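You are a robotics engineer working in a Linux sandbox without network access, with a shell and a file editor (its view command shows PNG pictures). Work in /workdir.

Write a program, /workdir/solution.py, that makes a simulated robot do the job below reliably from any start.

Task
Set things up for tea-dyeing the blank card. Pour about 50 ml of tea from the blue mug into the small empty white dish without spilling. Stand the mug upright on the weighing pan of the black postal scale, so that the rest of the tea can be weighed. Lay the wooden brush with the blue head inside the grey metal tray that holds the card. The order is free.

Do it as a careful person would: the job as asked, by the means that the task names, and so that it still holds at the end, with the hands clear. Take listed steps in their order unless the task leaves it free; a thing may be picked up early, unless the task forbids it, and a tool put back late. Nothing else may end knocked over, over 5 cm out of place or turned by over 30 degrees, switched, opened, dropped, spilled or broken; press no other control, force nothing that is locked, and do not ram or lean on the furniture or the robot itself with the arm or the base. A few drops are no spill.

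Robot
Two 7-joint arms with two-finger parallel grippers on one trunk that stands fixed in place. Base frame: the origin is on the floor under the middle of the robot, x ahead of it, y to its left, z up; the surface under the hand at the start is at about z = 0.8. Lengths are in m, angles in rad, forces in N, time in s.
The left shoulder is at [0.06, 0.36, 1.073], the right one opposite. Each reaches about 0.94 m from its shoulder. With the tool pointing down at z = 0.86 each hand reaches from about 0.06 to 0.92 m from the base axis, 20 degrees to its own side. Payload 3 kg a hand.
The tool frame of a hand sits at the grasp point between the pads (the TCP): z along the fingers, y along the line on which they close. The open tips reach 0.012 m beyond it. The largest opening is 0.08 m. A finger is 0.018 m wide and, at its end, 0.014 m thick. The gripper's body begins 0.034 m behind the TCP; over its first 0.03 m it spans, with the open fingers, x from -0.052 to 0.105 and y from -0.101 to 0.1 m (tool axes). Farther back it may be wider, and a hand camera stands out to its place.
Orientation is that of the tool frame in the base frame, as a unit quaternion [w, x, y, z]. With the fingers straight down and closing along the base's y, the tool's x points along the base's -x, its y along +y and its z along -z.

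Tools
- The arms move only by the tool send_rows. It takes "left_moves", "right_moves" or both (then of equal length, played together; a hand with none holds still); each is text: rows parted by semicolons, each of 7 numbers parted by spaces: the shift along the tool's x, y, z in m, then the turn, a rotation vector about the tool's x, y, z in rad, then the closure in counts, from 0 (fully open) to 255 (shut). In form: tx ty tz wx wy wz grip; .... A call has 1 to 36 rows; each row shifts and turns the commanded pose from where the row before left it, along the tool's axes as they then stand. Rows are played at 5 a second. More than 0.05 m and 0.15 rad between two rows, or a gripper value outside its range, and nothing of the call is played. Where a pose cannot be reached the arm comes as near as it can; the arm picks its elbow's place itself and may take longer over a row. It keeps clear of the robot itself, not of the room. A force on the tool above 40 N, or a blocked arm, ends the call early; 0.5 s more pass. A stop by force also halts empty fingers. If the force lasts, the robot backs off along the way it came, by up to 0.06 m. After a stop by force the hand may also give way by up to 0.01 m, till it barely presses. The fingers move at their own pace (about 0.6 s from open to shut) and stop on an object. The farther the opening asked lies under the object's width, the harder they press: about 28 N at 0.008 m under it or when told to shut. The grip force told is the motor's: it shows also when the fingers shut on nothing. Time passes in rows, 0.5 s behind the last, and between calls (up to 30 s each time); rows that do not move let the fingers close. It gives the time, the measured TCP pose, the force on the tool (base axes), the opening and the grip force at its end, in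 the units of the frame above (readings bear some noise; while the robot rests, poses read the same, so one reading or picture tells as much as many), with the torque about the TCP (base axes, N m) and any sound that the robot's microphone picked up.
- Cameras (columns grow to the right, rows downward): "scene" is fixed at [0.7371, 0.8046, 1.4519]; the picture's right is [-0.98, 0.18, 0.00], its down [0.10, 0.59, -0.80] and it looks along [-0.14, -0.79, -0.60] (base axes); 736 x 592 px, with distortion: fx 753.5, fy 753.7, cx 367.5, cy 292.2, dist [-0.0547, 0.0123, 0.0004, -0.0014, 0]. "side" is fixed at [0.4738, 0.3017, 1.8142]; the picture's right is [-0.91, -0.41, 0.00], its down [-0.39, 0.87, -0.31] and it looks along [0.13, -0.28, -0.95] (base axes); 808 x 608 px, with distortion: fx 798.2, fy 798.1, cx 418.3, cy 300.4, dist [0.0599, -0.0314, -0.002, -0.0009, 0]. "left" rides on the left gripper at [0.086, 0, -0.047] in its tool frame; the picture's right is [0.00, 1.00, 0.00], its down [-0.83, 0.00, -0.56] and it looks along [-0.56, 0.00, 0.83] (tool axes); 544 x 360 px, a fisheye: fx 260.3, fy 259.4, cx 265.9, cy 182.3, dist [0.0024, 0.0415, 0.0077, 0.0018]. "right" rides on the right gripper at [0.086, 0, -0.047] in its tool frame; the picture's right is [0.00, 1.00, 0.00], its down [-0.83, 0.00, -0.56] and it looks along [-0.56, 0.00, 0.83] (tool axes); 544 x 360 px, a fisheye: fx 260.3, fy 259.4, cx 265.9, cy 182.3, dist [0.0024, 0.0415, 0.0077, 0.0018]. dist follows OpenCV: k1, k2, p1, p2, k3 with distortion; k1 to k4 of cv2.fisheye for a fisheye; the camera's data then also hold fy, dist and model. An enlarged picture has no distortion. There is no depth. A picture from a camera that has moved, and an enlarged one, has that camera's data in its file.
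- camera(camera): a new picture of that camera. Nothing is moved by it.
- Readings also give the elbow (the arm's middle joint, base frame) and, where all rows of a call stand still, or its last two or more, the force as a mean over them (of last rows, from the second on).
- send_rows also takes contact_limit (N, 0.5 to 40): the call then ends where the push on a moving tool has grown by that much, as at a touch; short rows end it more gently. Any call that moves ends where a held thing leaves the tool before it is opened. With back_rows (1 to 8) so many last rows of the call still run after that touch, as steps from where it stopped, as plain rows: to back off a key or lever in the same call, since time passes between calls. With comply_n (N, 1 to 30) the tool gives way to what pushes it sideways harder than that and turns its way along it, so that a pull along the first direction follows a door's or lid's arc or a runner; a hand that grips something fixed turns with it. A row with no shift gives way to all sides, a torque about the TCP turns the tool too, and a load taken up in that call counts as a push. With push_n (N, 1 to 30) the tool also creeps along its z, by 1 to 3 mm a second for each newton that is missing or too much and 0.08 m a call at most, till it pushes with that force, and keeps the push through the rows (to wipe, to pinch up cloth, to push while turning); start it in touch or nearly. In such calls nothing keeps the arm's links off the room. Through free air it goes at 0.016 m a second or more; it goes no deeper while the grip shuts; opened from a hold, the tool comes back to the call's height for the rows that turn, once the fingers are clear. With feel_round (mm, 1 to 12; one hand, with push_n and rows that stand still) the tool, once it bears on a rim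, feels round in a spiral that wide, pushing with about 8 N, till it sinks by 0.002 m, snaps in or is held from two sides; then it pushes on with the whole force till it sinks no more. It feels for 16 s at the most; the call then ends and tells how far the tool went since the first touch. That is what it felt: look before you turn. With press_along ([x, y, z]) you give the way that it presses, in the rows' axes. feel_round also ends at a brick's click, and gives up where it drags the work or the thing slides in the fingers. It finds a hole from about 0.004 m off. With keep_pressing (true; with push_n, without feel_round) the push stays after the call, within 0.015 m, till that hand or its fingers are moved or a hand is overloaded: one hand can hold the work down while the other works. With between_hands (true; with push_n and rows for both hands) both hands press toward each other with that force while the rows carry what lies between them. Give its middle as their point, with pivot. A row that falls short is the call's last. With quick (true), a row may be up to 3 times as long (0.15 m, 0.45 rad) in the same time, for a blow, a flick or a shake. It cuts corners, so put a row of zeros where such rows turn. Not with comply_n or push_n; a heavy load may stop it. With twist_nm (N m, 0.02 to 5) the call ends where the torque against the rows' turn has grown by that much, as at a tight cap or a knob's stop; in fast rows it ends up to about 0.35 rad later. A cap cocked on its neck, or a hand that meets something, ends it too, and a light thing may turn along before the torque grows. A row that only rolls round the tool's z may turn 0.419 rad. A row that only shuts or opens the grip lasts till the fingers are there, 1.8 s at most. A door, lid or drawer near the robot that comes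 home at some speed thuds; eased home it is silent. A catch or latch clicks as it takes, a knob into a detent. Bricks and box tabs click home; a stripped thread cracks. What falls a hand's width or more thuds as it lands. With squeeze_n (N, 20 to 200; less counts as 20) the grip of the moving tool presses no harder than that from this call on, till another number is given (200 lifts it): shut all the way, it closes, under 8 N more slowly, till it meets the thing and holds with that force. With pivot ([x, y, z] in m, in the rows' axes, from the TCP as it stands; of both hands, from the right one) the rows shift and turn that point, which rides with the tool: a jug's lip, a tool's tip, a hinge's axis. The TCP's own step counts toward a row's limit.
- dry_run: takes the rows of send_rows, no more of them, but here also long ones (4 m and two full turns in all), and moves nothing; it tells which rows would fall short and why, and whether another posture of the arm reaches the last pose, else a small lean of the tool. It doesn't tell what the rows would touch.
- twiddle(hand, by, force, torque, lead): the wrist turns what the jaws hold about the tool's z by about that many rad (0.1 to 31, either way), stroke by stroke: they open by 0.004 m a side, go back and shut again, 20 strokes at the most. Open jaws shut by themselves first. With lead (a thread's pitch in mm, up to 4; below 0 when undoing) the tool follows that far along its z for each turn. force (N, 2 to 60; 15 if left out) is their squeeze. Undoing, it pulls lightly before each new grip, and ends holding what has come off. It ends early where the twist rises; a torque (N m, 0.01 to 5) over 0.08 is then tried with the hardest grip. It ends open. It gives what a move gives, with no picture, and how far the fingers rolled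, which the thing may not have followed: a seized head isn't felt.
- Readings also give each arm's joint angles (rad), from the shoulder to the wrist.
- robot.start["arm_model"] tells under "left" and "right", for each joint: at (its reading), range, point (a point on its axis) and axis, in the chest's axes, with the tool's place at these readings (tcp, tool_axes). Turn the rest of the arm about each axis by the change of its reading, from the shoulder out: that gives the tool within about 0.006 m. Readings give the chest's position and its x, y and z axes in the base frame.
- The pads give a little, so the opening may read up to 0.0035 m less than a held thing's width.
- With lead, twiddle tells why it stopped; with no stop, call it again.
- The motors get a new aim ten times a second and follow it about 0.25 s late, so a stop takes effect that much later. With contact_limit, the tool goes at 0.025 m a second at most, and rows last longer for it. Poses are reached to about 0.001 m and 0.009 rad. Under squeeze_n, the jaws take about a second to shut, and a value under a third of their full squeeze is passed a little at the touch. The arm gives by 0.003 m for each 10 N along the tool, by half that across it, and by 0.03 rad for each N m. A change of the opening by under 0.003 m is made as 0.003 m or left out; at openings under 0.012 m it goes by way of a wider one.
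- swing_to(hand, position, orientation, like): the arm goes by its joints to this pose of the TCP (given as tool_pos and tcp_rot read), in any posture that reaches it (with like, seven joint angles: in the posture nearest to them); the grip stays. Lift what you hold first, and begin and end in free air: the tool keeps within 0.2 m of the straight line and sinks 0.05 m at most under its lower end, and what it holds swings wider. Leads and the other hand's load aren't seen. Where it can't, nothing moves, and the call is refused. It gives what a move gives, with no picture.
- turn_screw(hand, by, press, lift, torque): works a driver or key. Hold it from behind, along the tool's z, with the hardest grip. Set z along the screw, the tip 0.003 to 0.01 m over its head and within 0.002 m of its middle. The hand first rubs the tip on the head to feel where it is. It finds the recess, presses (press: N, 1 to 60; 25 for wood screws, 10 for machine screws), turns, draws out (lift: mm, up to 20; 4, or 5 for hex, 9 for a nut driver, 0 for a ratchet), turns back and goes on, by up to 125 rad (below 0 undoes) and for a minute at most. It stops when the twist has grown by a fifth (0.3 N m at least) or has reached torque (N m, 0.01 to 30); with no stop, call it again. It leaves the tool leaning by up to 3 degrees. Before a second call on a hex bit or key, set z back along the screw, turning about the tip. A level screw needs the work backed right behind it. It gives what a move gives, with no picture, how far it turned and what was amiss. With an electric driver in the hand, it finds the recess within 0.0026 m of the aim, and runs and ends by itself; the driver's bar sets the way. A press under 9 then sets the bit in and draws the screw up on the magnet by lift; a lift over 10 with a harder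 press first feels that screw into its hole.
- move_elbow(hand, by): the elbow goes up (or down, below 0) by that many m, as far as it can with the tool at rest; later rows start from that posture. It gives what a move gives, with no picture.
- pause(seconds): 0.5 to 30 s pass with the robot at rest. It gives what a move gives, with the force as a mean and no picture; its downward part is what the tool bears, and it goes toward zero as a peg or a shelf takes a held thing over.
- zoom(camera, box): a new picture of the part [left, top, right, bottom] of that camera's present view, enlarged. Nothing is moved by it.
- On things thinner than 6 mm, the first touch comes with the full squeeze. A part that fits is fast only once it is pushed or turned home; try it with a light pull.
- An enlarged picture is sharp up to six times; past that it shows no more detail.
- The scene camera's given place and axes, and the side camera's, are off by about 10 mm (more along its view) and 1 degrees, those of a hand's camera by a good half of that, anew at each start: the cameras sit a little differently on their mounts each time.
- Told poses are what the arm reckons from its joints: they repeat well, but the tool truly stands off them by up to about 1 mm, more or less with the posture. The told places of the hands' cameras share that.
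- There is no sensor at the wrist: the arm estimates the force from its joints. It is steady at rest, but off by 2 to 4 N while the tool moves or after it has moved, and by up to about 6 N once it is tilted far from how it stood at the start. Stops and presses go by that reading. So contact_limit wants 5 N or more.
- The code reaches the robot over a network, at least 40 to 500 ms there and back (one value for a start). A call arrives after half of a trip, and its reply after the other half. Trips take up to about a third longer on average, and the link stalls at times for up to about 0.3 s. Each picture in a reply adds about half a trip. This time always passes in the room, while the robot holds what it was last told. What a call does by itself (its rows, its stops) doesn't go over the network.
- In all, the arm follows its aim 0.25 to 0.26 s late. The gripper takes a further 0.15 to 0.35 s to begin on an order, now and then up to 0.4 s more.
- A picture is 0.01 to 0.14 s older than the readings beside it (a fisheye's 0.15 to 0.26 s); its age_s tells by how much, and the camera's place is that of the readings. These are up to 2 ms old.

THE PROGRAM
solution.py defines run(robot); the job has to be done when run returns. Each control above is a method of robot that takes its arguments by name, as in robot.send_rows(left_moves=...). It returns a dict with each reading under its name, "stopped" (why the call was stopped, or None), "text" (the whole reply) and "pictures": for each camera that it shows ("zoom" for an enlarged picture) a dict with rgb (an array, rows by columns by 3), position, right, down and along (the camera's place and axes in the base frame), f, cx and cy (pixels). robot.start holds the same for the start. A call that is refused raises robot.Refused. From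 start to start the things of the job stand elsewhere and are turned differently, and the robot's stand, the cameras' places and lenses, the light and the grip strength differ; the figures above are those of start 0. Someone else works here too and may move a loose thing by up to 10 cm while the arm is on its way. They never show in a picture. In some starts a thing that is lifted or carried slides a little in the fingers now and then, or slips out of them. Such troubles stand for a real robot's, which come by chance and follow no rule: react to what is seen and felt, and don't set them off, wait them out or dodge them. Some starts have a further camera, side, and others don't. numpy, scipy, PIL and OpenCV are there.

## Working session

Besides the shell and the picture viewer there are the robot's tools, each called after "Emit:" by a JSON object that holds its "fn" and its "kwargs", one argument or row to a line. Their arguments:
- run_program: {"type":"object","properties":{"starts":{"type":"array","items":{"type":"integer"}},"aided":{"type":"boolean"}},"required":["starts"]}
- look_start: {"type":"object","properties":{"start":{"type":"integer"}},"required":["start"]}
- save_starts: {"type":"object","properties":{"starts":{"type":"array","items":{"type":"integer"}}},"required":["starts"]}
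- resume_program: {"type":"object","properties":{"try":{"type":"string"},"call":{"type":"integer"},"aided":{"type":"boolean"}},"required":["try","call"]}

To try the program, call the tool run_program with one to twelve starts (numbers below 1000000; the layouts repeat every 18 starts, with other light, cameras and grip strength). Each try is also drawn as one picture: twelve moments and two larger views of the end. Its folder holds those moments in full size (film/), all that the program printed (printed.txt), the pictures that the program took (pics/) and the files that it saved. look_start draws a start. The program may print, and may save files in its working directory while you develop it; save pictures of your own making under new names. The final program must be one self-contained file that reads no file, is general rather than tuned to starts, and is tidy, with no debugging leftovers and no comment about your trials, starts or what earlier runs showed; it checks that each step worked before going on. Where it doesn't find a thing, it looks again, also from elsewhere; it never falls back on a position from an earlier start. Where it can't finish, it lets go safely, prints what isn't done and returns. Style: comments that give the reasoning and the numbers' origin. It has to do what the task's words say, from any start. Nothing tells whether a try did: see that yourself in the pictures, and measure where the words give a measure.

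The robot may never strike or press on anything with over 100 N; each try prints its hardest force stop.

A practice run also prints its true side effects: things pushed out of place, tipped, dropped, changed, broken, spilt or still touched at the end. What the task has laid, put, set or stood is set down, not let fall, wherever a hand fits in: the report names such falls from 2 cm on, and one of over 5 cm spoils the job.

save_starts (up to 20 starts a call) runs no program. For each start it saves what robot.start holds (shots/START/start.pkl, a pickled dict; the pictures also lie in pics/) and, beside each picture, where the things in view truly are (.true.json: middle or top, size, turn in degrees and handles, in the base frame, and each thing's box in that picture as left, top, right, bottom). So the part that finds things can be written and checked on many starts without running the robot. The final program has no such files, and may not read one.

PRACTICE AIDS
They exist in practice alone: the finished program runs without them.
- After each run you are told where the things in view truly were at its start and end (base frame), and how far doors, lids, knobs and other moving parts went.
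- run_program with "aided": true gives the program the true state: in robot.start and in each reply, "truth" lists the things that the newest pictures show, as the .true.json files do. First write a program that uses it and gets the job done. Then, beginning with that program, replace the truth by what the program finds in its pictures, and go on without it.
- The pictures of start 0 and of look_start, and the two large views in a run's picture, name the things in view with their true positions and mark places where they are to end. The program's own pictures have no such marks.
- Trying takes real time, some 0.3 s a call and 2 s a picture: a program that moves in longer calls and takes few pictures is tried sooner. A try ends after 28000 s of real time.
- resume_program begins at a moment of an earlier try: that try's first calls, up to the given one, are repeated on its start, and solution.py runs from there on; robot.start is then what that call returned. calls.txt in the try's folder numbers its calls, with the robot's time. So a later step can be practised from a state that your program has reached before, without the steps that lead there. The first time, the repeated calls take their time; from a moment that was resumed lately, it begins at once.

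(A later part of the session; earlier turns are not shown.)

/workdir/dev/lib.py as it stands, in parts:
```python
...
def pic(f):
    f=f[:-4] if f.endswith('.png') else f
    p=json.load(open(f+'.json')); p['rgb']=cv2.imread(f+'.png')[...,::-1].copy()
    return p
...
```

Emit:
{"fn": "run_program", "kwargs": {
  "starts": [0,1,2,4,5,7,8,10],
  "aided": true
}}

```text
start 0: the program ran to its end; ended at 185 s after 107 calls; force stops 0; side effects: none; picture: runs/063_start0/film.png
truly, at the start (base frame, m): mug middle [0.818, 0.122, 0.847], turned 172.0 degrees; dye dish middle [0.579, 0.077, 0.815], turned 157.0 degrees; postal scale pan top [0.676, 0.27, 0.818], turned -90.0 degrees; paste brush middle [0.86, -0.074, 0.806], turned 66.0 degrees; dyeing tray top [0.63, -0.087, 0.802], turned 3.0 degrees; dyeing tray middle [0.63, -0.087, 0.807], turned 3.0 degrees; blank dyeing card middle [0.63, -0.087, 0.802], turned 6.0 degrees; postal scale tare button middle [0.572, 0.215, 0.819], slid to -0.0 (shut 0.0, open 0.002); sponge middle [0.59, -0.3, 0.816]; postal scale middle [0.658, 0.27, 0.809], turned -90.0 degrees; spray bottle trigger middle [0.878, -0.269, 0.98], turned to -0.0 degrees (shut 0.0, open 20.0); spray bottle middle [0.878, -0.3, 0.912], turned -90.0 degrees; wax pellet middle [0.651, 0.454, 0.805], turned 29.0 degrees; wax pellet middle [0.632, 0.473, 0.805], turned -56.0 degrees; wax pellet middle [0.669, 0.456, 0.805], turned 97.0 degrees; wax pellet middle [0.649, 0.474, 0.805], turned 12.0 degrees
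truly, at the end (base frame, m): mug middle [0.658, 0.278, 0.865], turned 151.0 degrees; dye dish middle [0.579, 0.077, 0.815], turned 157.0 degrees; postal scale pan top [0.676, 0.27, 0.818], turned -90.0 degrees; paste brush middle [0.86, -0.074, 0.806], turned 66.0 degrees; dyeing tray top [0.63, -0.087, 0.802], turned 3.0 degrees; bee seal die middle [0.55, 0.56, 0.844], turned -90.0 degrees; sponge middle [0.59, -0.3, 0.816]; wax pellet tray middle [0.65, 0.48, 0.806], turned -90.0 degrees; stone tile middle [0.56, 0.67, 0.804], turned -90.0 degrees; wax pellet middle [0.669, 0.456, 0.805], turned 97.0 degrees; postal scale tare button middle [0.572, 0.215, 0.819], slid to -0.0 (shut 0.0, open 0.002)
truly, parts that move: postal scale tare button slides from 0 (shut) to 2 (open) mm: -0 at the start, -0 to -0 on the way, -0 at the end; spray bottle trigger turns from 0 (shut) to 20 (open) degrees: -0 at the start, -0 to -0 on the way, -0 at the end; right supply cupboard door turns from 0 (shut) to 108 (open) degrees: 0 at the start, 0 to 0 on the way, 0 at the end

start 1: the program ran to its end; ended at 167 s after 112 calls; force stops 0; side effects: none; picture: runs/063_start1/film.png
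truly, at the start (base frame, m): mug middle [0.811, 0.073, 0.847], turned 141.0 degrees; dye dish middle [0.547, 0.121, 0.815], turned -163.0 degrees; postal scale pan top [0.578, 0.276, 0.818], turned -90.0 degrees; paste brush middle [0.77, -0.126, 0.806], turned -97.0 degrees; dyeing tray top [0.569, -0.109, 0.802], turned -97.0 degrees; spray bottle trigger middle [0.78, -0.264, 0.98], turned to -0.0 degrees (shut 0.0, open 20.0); postal scale tare button middle [0.474, 0.221, 0.819], slid to -0.0 (shut 0.0, open 0.002); sponge middle [0.54, -0.35, 0.816]; dyeing tray middle [0.569, -0.109, 0.807], turned -97.0 degrees; blank dyeing card middle [0.569, -0.109, 0.802], turned -94.0 degrees; postal scale middle [0.56, 0.276, 0.809], turned -90.0 degrees; spray bottle middle [0.78, -0.295, 0.912], turned -90.0 degrees; wax pellet middle [0.579, 0.401, 0.805], turned -39.0 degrees; wax pellet middle [0.601, 0.404, 0.805], turned 29.0 degrees; wax pellet middle [0.581, 0.423, 0.805], turned -56.0 degrees; wax pellet middle [0.619, 0.406, 0.805], turned 97.0 degrees
truly, at the end (base frame, m): mug middle [0.563, 0.281, 0.865], turned 150.0 degrees; dye dish middle [0.547, 0.121, 0.815], turned -163.0 degrees; postal scale pan top [0.578, 0.276, 0.818], turned -90.0 degrees; paste brush middle [0.77, -0.126, 0.806], turned -97.0 degrees; dyeing tray top [0.568, -0.108, 0.802], turned -97.0 degrees; bee seal die middle [0.5, 0.51, 0.844], turned -90.0 degrees; sponge middle [0.54, -0.35, 0.816]; wax pellet middle [0.581, 0.423, 0.805], turned -56.0 degrees; wax pellet middle [0.579, 0.401, 0.805], turned -39.0 degrees; stone tile middle [0.51, 0.62, 0.804], turned -90.0 degrees; wax pellet middle [0.597, 0.454, 0.805], turned -22.0 degrees; wax pellet middle [0.597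, 0.439, 0.805], turned -5.0 degrees; wax pellet middle [0.599, 0.424, 0.805], turned 12.0 degrees; wax pellet tray middle [0.6, 0.43, 0.806], turned -90.0 degrees; wax pellet middle [0.601, 0.404, 0.805], turned 29.0 degrees; postal scale tare button middle [0.474, 0.221, 0.819], slid to -0.0 (shut 0.0, open 0.002)
truly, parts that move: spray bottle trigger turns from 0 (shut) to 20 (open) degrees: -0 at the start, -0 to -0 on the way, -0 at the end; postal scale tare button slides from 0 (shut) to 2 (open) mm: -0 at the start, -0 to -0 on the way, -0 at the end; right supply cupboard door turns from 0 (shut) to 108 (open) degrees: 0 at the start, 0 to 0 on the way, 0 at the end

start 2: the program ran to its end; ended at 188 s after 114 calls; force stops 0; side effects: none; picture: runs/063_start2/film.png
truly, at the start (base frame, m): mug middle [0.824, 0.06, 0.847], turned -66.0 degrees; dye dish middle [0.629, 0.007, 0.815], turned 94.0 degrees; postal scale pan top [0.615, 0.17, 0.818], turned -90.0 degrees; paste brush middle [0.801, -0.206, 0.806], turned -74.0 degrees; dyeing tray top [0.545, -0.185, 0.802], turned 83.0 degrees; spray bottle trigger middle [0.817, -0.369, 0.98], turned to -0.0 degrees (shut 0.0, open 20.0); sponge middle [0.54, -0.4, 0.816]; postal scale middle [0.597, 0.17, 0.809], turned -90.0 degrees; spray bottle middle [0.817, -0.4, 0.912], turned -90.0 degrees; dyeing tray middle [0.545, -0.185, 0.807], turned 83.0 degrees; blank dyeing card middle [0.545, -0.185, 0.802], turned 86.0 degrees; postal scale tare button middle [0.511, 0.115, 0.819], slid to -0.0 (shut 0.0, open 0.002); wax pellet middle [0.579, 0.351, 0.805], turned -39.0 degrees; wax pellet middle [0.601, 0.354, 0.805], turned 29.0 degrees; wax pellet middle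 [0.619, 0.356, 0.805], turned 97.0 degrees; wax pellet middle [0.621, 0.372, 0.805], turned 80.0 degrees
truly, at the end (base frame, m): mug middle [0.598, 0.166, 0.865], turned -164.0 degrees; dye dish middle [0.629, 0.007, 0.815], turned 94.0 degrees; postal scale pan top [0.615, 0.17, 0.818], turned -90.0 degrees; paste brush middle [0.801, -0.206, 0.806], turned -74.0 degrees; dyeing tray top [0.545, -0.185, 0.802], turned 83.0 degrees; bee seal die middle [0.5, 0.46, 0.844], turned -90.0 degrees; sponge middle [0.54, -0.4, 0.816]; stone tile middle [0.51, 0.57, 0.804], turned -90.0 degrees; dyeing tray middle [0.545, -0.185, 0.807], turned 83.0 degrees; blank dyeing card middle [0.545, -0.185, 0.802], turned 86.0 degrees; wax pellet middle [0.584, 0.407, 0.805], turned -90.0 degrees; wax pellet middle [0.583, 0.392, 0.805], turned -73.0 degrees; wax pellet middle [0.581, 0.373, 0.805], turned -56.0 degrees; wax pellet middle [0.597, 0.404, 0.805], turned -22.0 degrees; wax pellet middle [0.579, 0.351, 0.805], turned -39.0 degrees; wax pellet middle [0.597, 0.389, 0.805], turned -5.0 degrees
truly, parts that move: spray bottle trigger turns from 0 (shut) to 20 (open) degrees: -0 at the start, -0 to -0 on the way, -0 at the end; postal scale tare button slides from 0 (shut) to 2 (open) mm: -0 at the start, -0 to -0 on the way, -0 at the end; right supply cupboard door turns from 0 (shut) to 108 (open) degrees: 0 at the start, 0 to 0 on the way, 0 at the end

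start 4: the program ran to its end; ended at 1186 s after 513 calls; force stops 0; side effects: none; picture: runs/063_start4/film.png
truly, at the start (base frame, m): mug middle [0.81, -0.167, 0.847], turned 153.0 degrees; dye dish middle [0.53, 0.045, 0.815], turned -90.0 degrees; postal scale pan top [0.578, 0.185, 0.818], turned -90.0 degrees; paste brush middle [0.71, -0.215, 0.806], turned -90.0 degrees; dyeing tray top [0.56, -0.135, 0.802], turned -90.0 degrees; spray bottle trigger middle [0.78, -0.354, 0.98], turned to -0.0 degrees (shut 0.0, open 20.0); postal scale middle [0.56, 0.185, 0.809], turned -90.0 degrees; sponge middle [0.54, -0.35, 0.816]; postal scale tare button middle [0.474, 0.13, 0.819], slid to -0.0 (shut 0.0, open 0.002); spray bottle middle [0.78, -0.385, 0.912], turned -90.0 degrees; wax pellet middle [0.579, 0.401, 0.805], turned -39.0 degrees; wax pellet middle [0.601, 0.404, 0.805], turned 29.0 degrees; dyeing tray middle [0.56, -0.135, 0.807], turned -90.0 degrees; blank dyeing card middle [0.56, -0.135, 0.802], turned -87.0 degrees; wax pellet middle [0.619, 0.406, 0.805], turned 97.0 degrees; paste tin middle [0.79, 0.265, 0.811], turned -90.0 degrees
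truly, at the end (base frame, m): mug middle [0.67, -0.151, 0.851], turned 164.0 degrees; dye dish middle [0.53, 0.045, 0.815], turned -90.0 degrees; postal scale pan top [0.578, 0.185, 0.818], turned -90.0 degrees; paste brush middle [0.71, -0.215, 0.806], turned -90.0 degrees; dyeing tray top [0.56, -0.135, 0.802], turned -90.0 degrees; bee seal die middle [0.5, 0.51, 0.844], turned -90.0 degrees; sponge middle [0.54, -0.35, 0.816]; wax pellet middle [0.581, 0.423, 0.805], turned -56.0 degrees; wax pellet middle [0.583, 0.442, 0.805], turned -73.0 degrees; wax pellet middle [0.584, 0.457, 0.805], turned -90.0 degrees; wax pellet middle [0.579, 0.401, 0.805], turned -39.0 degrees; stone tile middle [0.51, 0.62, 0.804], turned -90.0 degrees; wax pellet middle [0.597, 0.454, 0.805], turned -22.0 degrees; wax pellet middle [0.597, 0.439, 0.805], turned -5.0 degrees; wax pellet middle [0.599, 0.424, 0.805], turned 12.0 degrees; wax pellet tray middle [0.6, 0.43, 0.806], turned -90.0 degrees
truly, parts that move: spray bottle trigger turns from 0 (shut) to 20 (open) degrees: -0 at the start, -0 to -0 on the way, -0 at the end; postal scale tare button slides from 0 (shut) to 2 (open) mm: -0 at the start, -0 to -0 on the way, -0 at the end; right supply cupboard door turns from 0 (shut) to 108 (open) degrees: 0 at the start, 0 to 0 on the way, 0 at the end
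Not done: 50 ml of tea are not poured; the mug is not on the scale

start 5: the program ran to its end; ended at 185 s after 108 calls; force stops 0; side effects: none; picture: runs/063_start5/film.png
truly, at the start (base frame, m): mug middle [0.732, 0.075, 0.847], turned 96.0 degrees; dye dish middle [0.48, 0.136, 0.815], turned -90.0 degrees; postal scale pan top [0.528, 0.276, 0.818], turned -90.0 degrees; paste brush middle [0.728, -0.109, 0.806], turned 9.0 degrees; dyeing tray top [0.51, -0.044, 0.802], turned -90.0 degrees; spray bottle trigger middle [0.73, -0.264, 0.98], turned to -0.0 degrees (shut 0.0, open 20.0); spray bottle middle [0.73, -0.295, 0.912], turned -90.0 degrees; postal scale middle [0.51, 0.276, 0.809], turned -90.0 degrees; dyeing tray middle [0.51, -0.044, 0.807], turned -90.0 degrees; blank dyeing card middle [0.51, -0.044, 0.802], turned -87.0 degrees; postal scale tare button middle [0.424, 0.221, 0.819], slid to -0.0 (shut 0.0, open 0.002); wax pellet middle [0.529, 0.401, 0.805], turned -39.0 degrees; wax pellet middle [0.551, 0.404, 0.805], turned 29.0 degrees; wax pellet middle [0.569, 0.406, 0.805], turned 97.0 degrees; wax pellet middle [0.531, 0.423, 0.805], turned -56.0 degrees; wax pellet middle [0.549, 0.424, 0.805], turned 12.0 degrees
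truly, at the end (base frame, m): mug middle [0.546, 0.28, 0.865], turned 11.0 degrees; dye dish middle [0.48, 0.136, 0.815], turned -90.0 degrees; postal scale pan top [0.528, 0.276, 0.818], turned -90.0 degrees; paste brush middle [0.728, -0.109, 0.806], turned 9.0 degrees; dyeing tray top [0.509, -0.044, 0.802], turned -90.0 degrees; bee seal die middle [0.45, 0.51, 0.844], turned -90.0 degrees; sponge middle [0.49, -0.35, 0.816]; wax pellet middle [0.533, 0.442, 0.805], turned -73.0 degrees; wax pellet middle [0.531, 0.423, 0.805], turned -56.0 degrees; wax pellet middle [0.534, 0.457, 0.805], turned -90.0 degrees; wax pellet middle [0.529, 0.401, 0.805], turned -39.0 degrees; wax pellet middle [0.547, 0.454, 0.805], turned -22.0 degrees; wax pellet middle [0.547, 0.439, 0.805], turned -5.0 degrees; wax pellet middle [0.549, 0.424, 0.805], turned 12.0 degrees; wax pellet tray middle [0.55, 0.43, 0.806], turned -90.0 degrees; wax pellet middle [0.551, 0.404, 0.805], turned 29.0 degrees
truly, parts that move: spray bottle trigger turns from 0 (shut) to 20 (open) degrees: -0 at the start, -0 to -0 on the way, -0 at the end; postal scale tare button slides from 0 (shut) to 2 (open) mm: -0 at the start, -0 to -0 on the way, -0 at the end; right supply cupboard door turns from 0 (shut) to 108 (open) degrees: 0 at the start, 0 to 0 on the way, 0 at the end

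start 7: the program ran to its end; ended at 1943 s after 611 calls; force stops 0; side effects: none; picture: runs/063_start7/film.png
truly, at the start (base frame, m): mug middle [0.782, 0.076, 0.847], turned 79.0 degrees; dye dish middle [0.554, 0.13, 0.815], turned -90.0 degrees; postal scale pan top [0.602, 0.27, 0.818], turned -90.0 degrees; paste brush middle [0.788, -0.117, 0.806], turned 120.0 degrees; dyeing tray top [0.584, -0.05, 0.802], turned -90.0 degrees; postal scale tare button middle [0.498, 0.215, 0.819], slid to -0.0 (shut 0.0, open 0.002); dyeing tray middle [0.584, -0.05, 0.807], turned -90.0 degrees; blank dyeing card middle [0.584, -0.05, 0.802], turned -87.0 degrees; postal scale middle [0.584, 0.27, 0.809], turned -90.0 degrees; spray bottle trigger middle [0.804, -0.269, 0.98], turned to -0.0 degrees (shut 0.0, open 20.0); sponge middle [0.54, -0.3, 0.816]; wax pellet middle [0.579, 0.451, 0.805], turned -39.0 degrees; wax pellet middle [0.601, 0.454, 0.805], turned 29.0 degrees; wax pellet middle [0.582, 0.473, 0.805], turned -56.0 degrees; wax pellet middle [0.619, 0.456, 0.805], turned 97.0 degrees; wax pellet middle [0.599, 0.474, 0.805], turned 12.0 degrees
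truly, at the end (base frame, m): mug middle [0.651, 0.009, 0.857], turned 79.0 degrees; dye dish middle [0.554, 0.13, 0.815], turned -90.0 degrees; postal scale pan top [0.602, 0.27, 0.818], turned -90.0 degrees; paste brush middle [0.788, -0.117, 0.806], turned 120.0 degrees; dyeing tray top [0.584, -0.05, 0.802], turned -90.0 degrees; bee seal die middle [0.5, 0.56, 0.844], turned -90.0 degrees; sponge middle [0.54, -0.3, 0.816]; wax pellet middle [0.579, 0.451, 0.805], turned -39.0 degrees; wax pellet middle [0.582, 0.473, 0.805], turned -56.0 degrees; wax pellet middle [0.583, 0.492, 0.805], turned -73.0 degrees; wax pellet middle [0.584, 0.507, 0.805], turned -90.0 degrees; wax pellet middle [0.599, 0.474, 0.805], turned 12.0 degrees; wax pellet middle [0.597, 0.489, 0.805], turned -5.0 degrees; wax pellet middle [0.601, 0.454, 0.805], turned 29.0 degrees; wax pellet middle [0.597, 0.504, 0.805], turned -22.0 degrees; wax pellet tray middle [0.6, 0.48, 0.806], turned -90.0 degrees
truly, parts that move: postal scale tare button slides from 0 (shut) to 2 (open) mm: -0 at the start, -0 to -0 on the way, -0 at the end; spray bottle trigger turns from 0 (shut) to 20 (open) degrees: -0 at the start, -0 to -0 on the way, -0 at the end; right supply cupboard door turns from 0 (shut) to 108 (open) degrees: 0 at the start, 0 to 0 on the way, 0 at the end
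Not done: 50 ml of tea are not poured; the mug is not on the scale

start 8: the program ran to its end; ended at 155 s after 107 calls; force stops 0; side effects: none; picture: runs/063_start8/film.png
truly, at the start (base frame, m): mug middle [0.756, 0.221, 0.847], turned -22.0 degrees; dye dish middle [0.53, 0.129, 0.815], turned -90.0 degrees; postal scale pan top [0.578, 0.269, 0.818], turned -90.0 degrees; paste brush middle [0.6, -0.255, 0.806], turned 178.0 degrees; dyeing tray top [0.679, -0.058, 0.802], turned 2.0 degrees; spray bottle trigger middle [0.78, -0.27, 0.98], turned to -0.0 degrees (shut 0.0, open 20.0); postal scale tare button middle [0.474, 0.214, 0.819], slid to -0.0 (shut 0.0, open 0.002); postal scale middle [0.56, 0.269, 0.809], turned -90.0 degrees; wax pellet middle [0.579, 0.401, 0.805], turned -39.0 degrees; bee seal die middle [0.5, 0.51, 0.844], turned -90.0 degrees; wax pellet middle [0.581, 0.423, 0.805], turned -56.0 degrees; wax pellet middle [0.601, 0.404, 0.805], turned 29.0 degrees; wax pellet middle [0.599, 0.424, 0.805], turned 12.0 degrees; wax pellet middle [0.583, 0.442, 0.805], turned -73.0 degrees; wax pellet middle [0.619, 0.406, 0.805], turned 97.0 degrees; wax pellet tray middle [0.6, 0.43, 0.806], turned -90.0 degrees
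truly, at the end (base frame, m): mug middle [0.593, 0.257, 0.865], turned -50.0 degrees; dye dish middle [0.53, 0.129, 0.815], turned -90.0 degrees; postal scale pan top [0.578, 0.269, 0.818], turned -90.0 degrees; paste brush middle [0.6, -0.255, 0.806], turned 178.0 degrees; dyeing tray top [0.679, -0.058, 0.802], turned 2.0 degrees; bee seal die middle [0.5, 0.51, 0.844], turned -90.0 degrees; sponge middle [0.54, -0.35, 0.816]; wax pellet middle [0.581, 0.423, 0.805], turned -56.0 degrees; wax pellet middle [0.583, 0.442, 0.805], turned -73.0 degrees; wax pellet middle [0.584, 0.457, 0.805], turned -90.0 degrees; wax pellet middle [0.579, 0.401, 0.805], turned -39.0 degrees; stone tile middle [0.51, 0.62, 0.804], turned -90.0 degrees; wax pellet middle [0.597, 0.454, 0.805], turned -22.0 degrees; wax pellet middle [0.597, 0.439, 0.805], turned -5.0 degrees; wax pellet middle [0.599, 0.424, 0.805], turned 12.0 degrees; wax pellet tray middle [0.6, 0.43, 0.806], turned -90.0 degrees
truly, parts that move: spray bottle trigger turns from 0 (shut) to 20 (open) degrees: -0 at the start, -0 to -0 on the way, -0 at the end; postal scale tare button slides from 0 (shut) to 2 (open) mm: -0 at the start, -0 to -0 on the way, -0 at the end; right supply cupboard door turns from 0 (shut) to 108 (open) degrees: 0 at the start, 0 to 0 on the way, 0 at the end

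start 10: the program ran to its end; ended at 195 s after 111 calls; force stops 0; side effects: none; picture: runs/063_start10/film.png
truly, at the start (base frame, m): mug middle [0.707, 0.192, 0.847], turned 79.0 degrees; dye dish middle [0.48, 0.121, 0.815], turned -90.0 degrees; postal scale pan top [0.528, 0.261, 0.818], turned -90.0 degrees; paste brush middle [0.715, -0.083, 0.806], turned 108.0 degrees; dyeing tray top [0.529, -0.166, 0.802], turned -94.0 degrees; spray bottle trigger middle [0.73, -0.278, 0.98], turned to -0.0 degrees (shut 0.0, open 20.0); postal scale middle [0.51, 0.261, 0.809], turned -90.0 degrees; postal scale tare button middle [0.424, 0.206, 0.819], slid to -0.0 (shut 0.0, open 0.002); spray bottle middle [0.73, -0.309, 0.912], turned -90.0 degrees; wax pellet middle [0.529, 0.401, 0.805], turned -39.0 degrees; dyeing tray middle [0.529, -0.166, 0.807], turned -94.0 degrees; blank dyeing card middle [0.529, -0.166, 0.802], turned -91.0 degrees; wax pellet middle [0.551, 0.404, 0.805], turned 29.0 degrees; wax pellet middle [0.531, 0.423, 0.805], turned -56.0 degrees; wax pellet middle [0.569, 0.406, 0.805], turned 97.0 degrees; wax pellet middle [0.549, 0.424, 0.805], turned 12.0 degrees
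truly, at the end (base frame, m): mug middle [0.543, 0.261, 0.865], turned 7.0 degrees; dye dish middle [0.48, 0.121, 0.815], turned -90.0 degrees; postal scale pan top [0.528, 0.261, 0.818], turned -90.0 degrees; paste brush middle [0.715, -0.083, 0.806], turned 108.0 degrees; dyeing tray top [0.529, -0.166, 0.802], turned -94.0 degrees; bee seal die middle [0.45, 0.51, 0.844], turned -90.0 degrees; sponge middle [0.49, -0.35, 0.816]; wax pellet middle [0.533, 0.442, 0.805], turned -73.0 degrees; wax pellet middle [0.531, 0.423, 0.805], turned -56.0 degrees; wax pellet middle [0.534, 0.457, 0.805], turned -90.0 degrees; wax pellet middle [0.529, 0.401, 0.805], turned -39.0 degrees; wax pellet middle [0.547, 0.454, 0.805], turned -22.0 degrees; wax pellet middle [0.547, 0.439, 0.805], turned -5.0 degrees; wax pellet middle [0.549, 0.424, 0.805], turned 12.0 degrees; wax pellet tray middle [0.55, 0.43, 0.806], turned -90.0 degrees; wax pellet middle [0.551, 0.404, 0.805], turned 29.0 degrees
truly, parts that move: spray bottle trigger turns from 0 (shut) to 20 (open) degrees: -0 at the start, -0 to -0 on the way, -0 at the end; postal scale tare button slides from 0 (shut) to 2 (open) mm: -0 at the start, -0 to -0 on the way, -0 at the end; right supply cupboard door turns from 0 (shut) to 108 (open) degrees: 0 at the start, 0 to 0 on the way, 0 at the end
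```

```bash
cd /workdir; for s in 0 1 2 4 5 7 8 10; do echo "== $s"; sed -n '/^LEAN/,$p' runs/063_start$s/log.txt | grep -E "^(LEAN|leanvote|FOUND|TRUE|mugfit|pinch|again mug|rim|volume|  held|stopped)" | awk '/^leanvote/{f=1} f||/^LEAN/' | cut -c1-150 | head -$([ $s = 4 -o $s = 7 ] && echo 18 || echo 10); done
```

```text
== 0
LEAN tray -0.022 [ 0.701 -0.016  0.846]
leanvote 0.58 0.86 [ 0.703 -0.036  0.9  ] [-0.03 -0.19  0.98]
FOUND True [ 0.7034 -0.0364  0.9003] [-0.03 -0.19  0.98] 168
TRUE {'centre': [0.684, -0.024, 0.856], 'yaw': 170.0, 'tilt': 13, 'foot_top_z': [0.798, 0.914]}
pinch left 0.23 [ 0.704 -0.071  0.877] [ 0.13  0.19 -0.97] False
mugfit [-1.6 -1.1  1.9] [ 3.  -1.7] 50 0.84
mugfit [ 0.3 -0.6  0.3] [ 4.  -1.4] 49 0.92
pinched 0.0063
mugfit [-1.5 -2.1  0.9] [0.1 1.5] 50 0.88
  held 76.2 [-37.2   2.7 -17.3] [8.5 2.2] 0.0061
== 1
LEAN tray 0.02 [ 0.687 -0.032  0.857]
leanvote 0.61 0.93 [ 0.711 -0.041  0.902] [ 0.26 -0.09  0.96]
FOUND True [ 0.7106 -0.0405  0.9015] [ 0.26 -0.09  0.96] 128
TRUE {'centre': [0.686, -0.02, 0.859], 'yaw': 122.0, 'tilt': 18, 'foot_top_z': [0.793, 0.925]}
pinch left 0.34 [ 0.716 -0.002  0.887] [-0.12  0.06 -0.99] False
mugfit [-5.8  0.5 -2.2] [-2.4 -3.6] 48 0.92
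mugfit [-2.9 -2.3 -2.5] [-2.2 -3.8] 42 0.86
pinched 0.0065
mugfit [-0.7  0.6 -0.8] [-1.5  0.9] 41 0.85
  held 68.4 [-36.6  -1.1 -12.4] [ -3.3 -18.8] 0.0059
== 2
LEAN tray 0.008 [ 0.658 -0.076  0.852]
leanvote 0.62 0.94 [ 0.689 -0.081  0.902] [ 0.28 -0.    0.96]
FOUND True [ 0.6887 -0.0811  0.9015] [ 0.28 -0.    0.96] -88
TRUE {'centre': [0.675, -0.097, 0.854], 'yaw': -84.0, 'tilt': 20, 'foot_top_z': [0.792, 0.916]}
pinch left 0.22 [ 0.684 -0.043  0.886] [-0.18  0.   -0.98] False
mugfit [0.5 4.1 0.6] [-4.1  2.3] 52 0.87
mugfit [-0.   2.2 -0.4] [-5.5  2.9] 48 0.85
pinched 0.0055
mugfit [-0.8  3.3 -1. ] [-1.9 -1.2] 46 0.89
  held 77.6 [-37.9  -2.7 -14.8] [ -2.5 -21.3] 0.0054
== 4
LEAN tray 0.03 [ 0.677 -0.156  0.855]
leanvote 0.57 0.83 [ 0.686 -0.155  0.9  ] [ 0.19 -0.    0.98]
FOUND True [ 0.6859 -0.1546  0.9003] [ 0.19 -0.    0.98] 164
TRUE {'centre': [0.663, -0.151, 0.861], 'yaw': 164.0, 'tilt': 5, 'foot_top_z': [0.807, 0.914]}
pinch right 0.21 [ 0.683 -0.193  0.885] [-0.09  0.   -1.  ] False
mugfit [-0.6  2.8  6.3] [-4.8  0.6] 53 0.81
mugfit [-0.4 -3.5  5.2] [-3.5  0.8] 46 0.74
pinched 0.0059
mugfit [-1.  -0.9 10.7] [2.9 0.5] 50 0.46
stopped right 92.2 stopped in row 21 (right hand): the force on the tool changed by as much as was asked; the commanded pose now lies on the row's lin
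leanvote 0.62 0.6 [ 0.678 -0.154  0.9  ] [-0.18 -0.07  0.98]
FOUND True [ 0.6848 -0.1557  0.895 ] [0. 0. 1.] 164
TRUE {'centre': [0.67, -0.151, 0.851], 'yaw': 164.0, 'tilt': 9, 'foot_top_z': [0.794, 0.908]}
again mug None
again mug None
pinch right 0.3 [ 0.681 -0.124  0.879] [ 0.1  0.  -1. ] True
again mug None
again mug None
== 5
LEAN tray 0.008 [ 0.608 -0.     0.854]
leanvote 0.54 0.91 [0.641 0.006 0.902] [ 0.37 -0.    0.93]
FOUND True [0.6411 0.0056 0.9019] [ 0.37 -0.    0.93] 88
TRUE {'centre': [0.623, 0.021, 0.856], 'yaw': 89.0, 'tilt': 22, 'foot_top_z': [0.797, 0.915]}
pinch left 0.21 [ 0.635 -0.033  0.887] [-0.28  0.   -0.96] False
mugfit [-2.3 -1.9 -2.6] [0.6 0. ] 55 0.87
mugfit [-2.4 -1.9 -2.4] [1.2 0.2] 47 0.94
pinched 0.006
mugfit [-1.3 -2.3 -0.1] [1.2 1.4] 48 0.92
  held 79.2 [-36.9   2.4 -12.7] [-1.8 22.6] 0.006
== 7
LEAN tray -0.011 [ 0.663 -0.007  0.851]
leanvote 0.21 0.4 [ 0.735 -0.048  0.902] [-0.37  0.    0.93]
leanvote 0.15 0.34 [0.689 0.046 0.902] [-0.14  0.24  0.96]
leanvote 0.46 0.71 [ 0.636 -0.009  0.902] [-0.37  0.    0.93]
FOUND False [ 0.6364 -0.0091  0.9019] [-0.37  0.    0.93] 80
TRUE {'centre': [0.651, 0.009, 0.857], 'yaw': 79.0, 'tilt': 16, 'foot_top_z': [0.798, 0.917]}
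leanvote 0.25 0.47 [ 0.639 -0.011  0.902] [-0.37  0.    0.93]
leanvote 0.38 0.54 [ 0.63  -0.005  0.902] [-0.37  0.    0.93]
leanvote 0.44 0.7 [ 0.636 -0.007  0.902] [-0.37  0.    0.93]
leanvote 0.47 0.67 [ 0.635 -0.007  0.902] [-0.35 -0.13  0.93]
leanvote 0.48 0.69 [ 0.639 -0.008  0.902] [-0.37  0.    0.93]
leanvote 0.54 0.72 [ 0.641 -0.008  0.902] [-0.26 -0.09  0.96]
FOUND False [ 0.6405 -0.008   0.9015] [-0.26 -0.09  0.96] 84
TRUE {'centre': [0.651, 0.009, 0.857], 'yaw': 79.0, 'tilt': 16, 'foot_top_z': [0.798, 0.917]}
leanvote 0.28 0.48 [ 0.638 -0.01   0.902] [-0.37  0.    0.93]
leanvote 0.37 0.56 [ 0.628 -0.007  0.902] [-0.37  0.    0.93]
leanvote 0.45 0.72 [ 0.637 -0.009  0.902] [-0.37  0.    0.93]
FOUND False [ 0.6366 -0.009   0.9019] [-0.37  0.    0.93] 80
== 8
LEAN tray -0.018 [0.695 0.016 0.838]
leanvote 0.64 0.92 [ 0.698 -0.008  0.9  ] [-0.03 -0.19  0.98]
FOUND True [ 0.6977 -0.0079  0.9003] [-0.03 -0.19  0.98] -24
TRUE {'centre': [0.71, -0.006, 0.854], 'yaw': -27.0, 'tilt': 13, 'foot_top_z': [0.793, 0.915]}
pinch left 0.23 [ 0.698 -0.042  0.877] [ 0.13  0.19 -0.97] False
mugfit [-1.6  1.3  1.2] [ 2.2 -2.6] 55 0.84
mugfit [0.4 2.8 0.7] [ 2.6 -2.5] 50 0.74
pinched 0.0057
mugfit [-1.  -1.8  8. ] [4.5 1.1] 52 0.58
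  held 65.0 [-37.    1.2 -13.4] [ 9.  -0.8] 0.0057
== 10
LEAN scale 0.02 [0.637 0.202 0.876]
leanvote 0.61 0.94 [0.674 0.202 0.902] [ 0.37 -0.    0.93]
FOUND True [0.6737 0.2021 0.9019] [ 0.37 -0.    0.93] 80
TRUE {'centre': [0.656, 0.22, 0.854], 'yaw': 74.0, 'tilt': 24, 'foot_top_z': [0.789, 0.92]}
pinch left 0.23 [0.668 0.164 0.887] [-0.28  0.   -0.96] False
mugfit [ 1.2 -0.3 -3.8] [2.4 0.5] 53 0.87
mugfit [ 1.3  0.8 -3.6] [3.  0.6] 49 0.92
pinched 0.0067
mugfit [-0.2 -2.3 -1.6] [1.3 1.1] 48 0.85
  held 85.0 [-36.7   2.3 -10. ] [-1.8 24.4] 0.0059
```

```bash
cd /workdir/dev; for s in 4 7; do ls ../runs/063_start$s/pics | grep png | sed -n 9,26p | tr '\n' ' '; echo; done; python3 - <<'E'
from lib import *
ims=[]
for s,h in ((7,'left'),(4,'right')):
    R='/workdir/runs/063_start%d'%s
    fs=[f for f in sorted(glob.glob(R+'/pics/*%s.png'%h)) if int(os.path.basename(f)[:3])>30 and pic(f)['position'][2]>1.05][:3]
    P([(os.path.basename(f),pic(f)['position']) for f in fs]); ims.append(np.hstack([cv2.imread(f) for f in fs]))
cv2.imwrite('m.png',np.vstack(ims))
E
```

```text
009_zoom.png 015_right.png 016_zoom.png 020_right.png 023_right.png 026_right.png 043_right.png 046_right.png 047_right.png 051_right.png 054_right.png 057_right.png 069_right.png 073_right.png 074_right.png 077_right.png 081_right.png 085_left.png 
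009_zoom.png 015_left.png 016_zoom.png 021_left.png 023_left.png 027_left.png 044_left.png 047_left.png 051_left.png 052_right.png 053_left.png 059_left.png 062_left.png 066_left.png 067_right.png 071_left.png 072_right.png 073_left.png 
[('044_left.png', [0.5104, -0.0663, 1.0983]), ('047_left.png', [0.5666, 0.1258, 1.0997]), ('051_left.png', [0.3905, 0.1697, 1.1597])]
[('043_right.png', [0.5535, -0.263, 1.0851]), ('046_right.png', [0.5422, -0.063, 1.0859]), ('047_right.png', [0.5423, -0.0631, 1.0858])]
```

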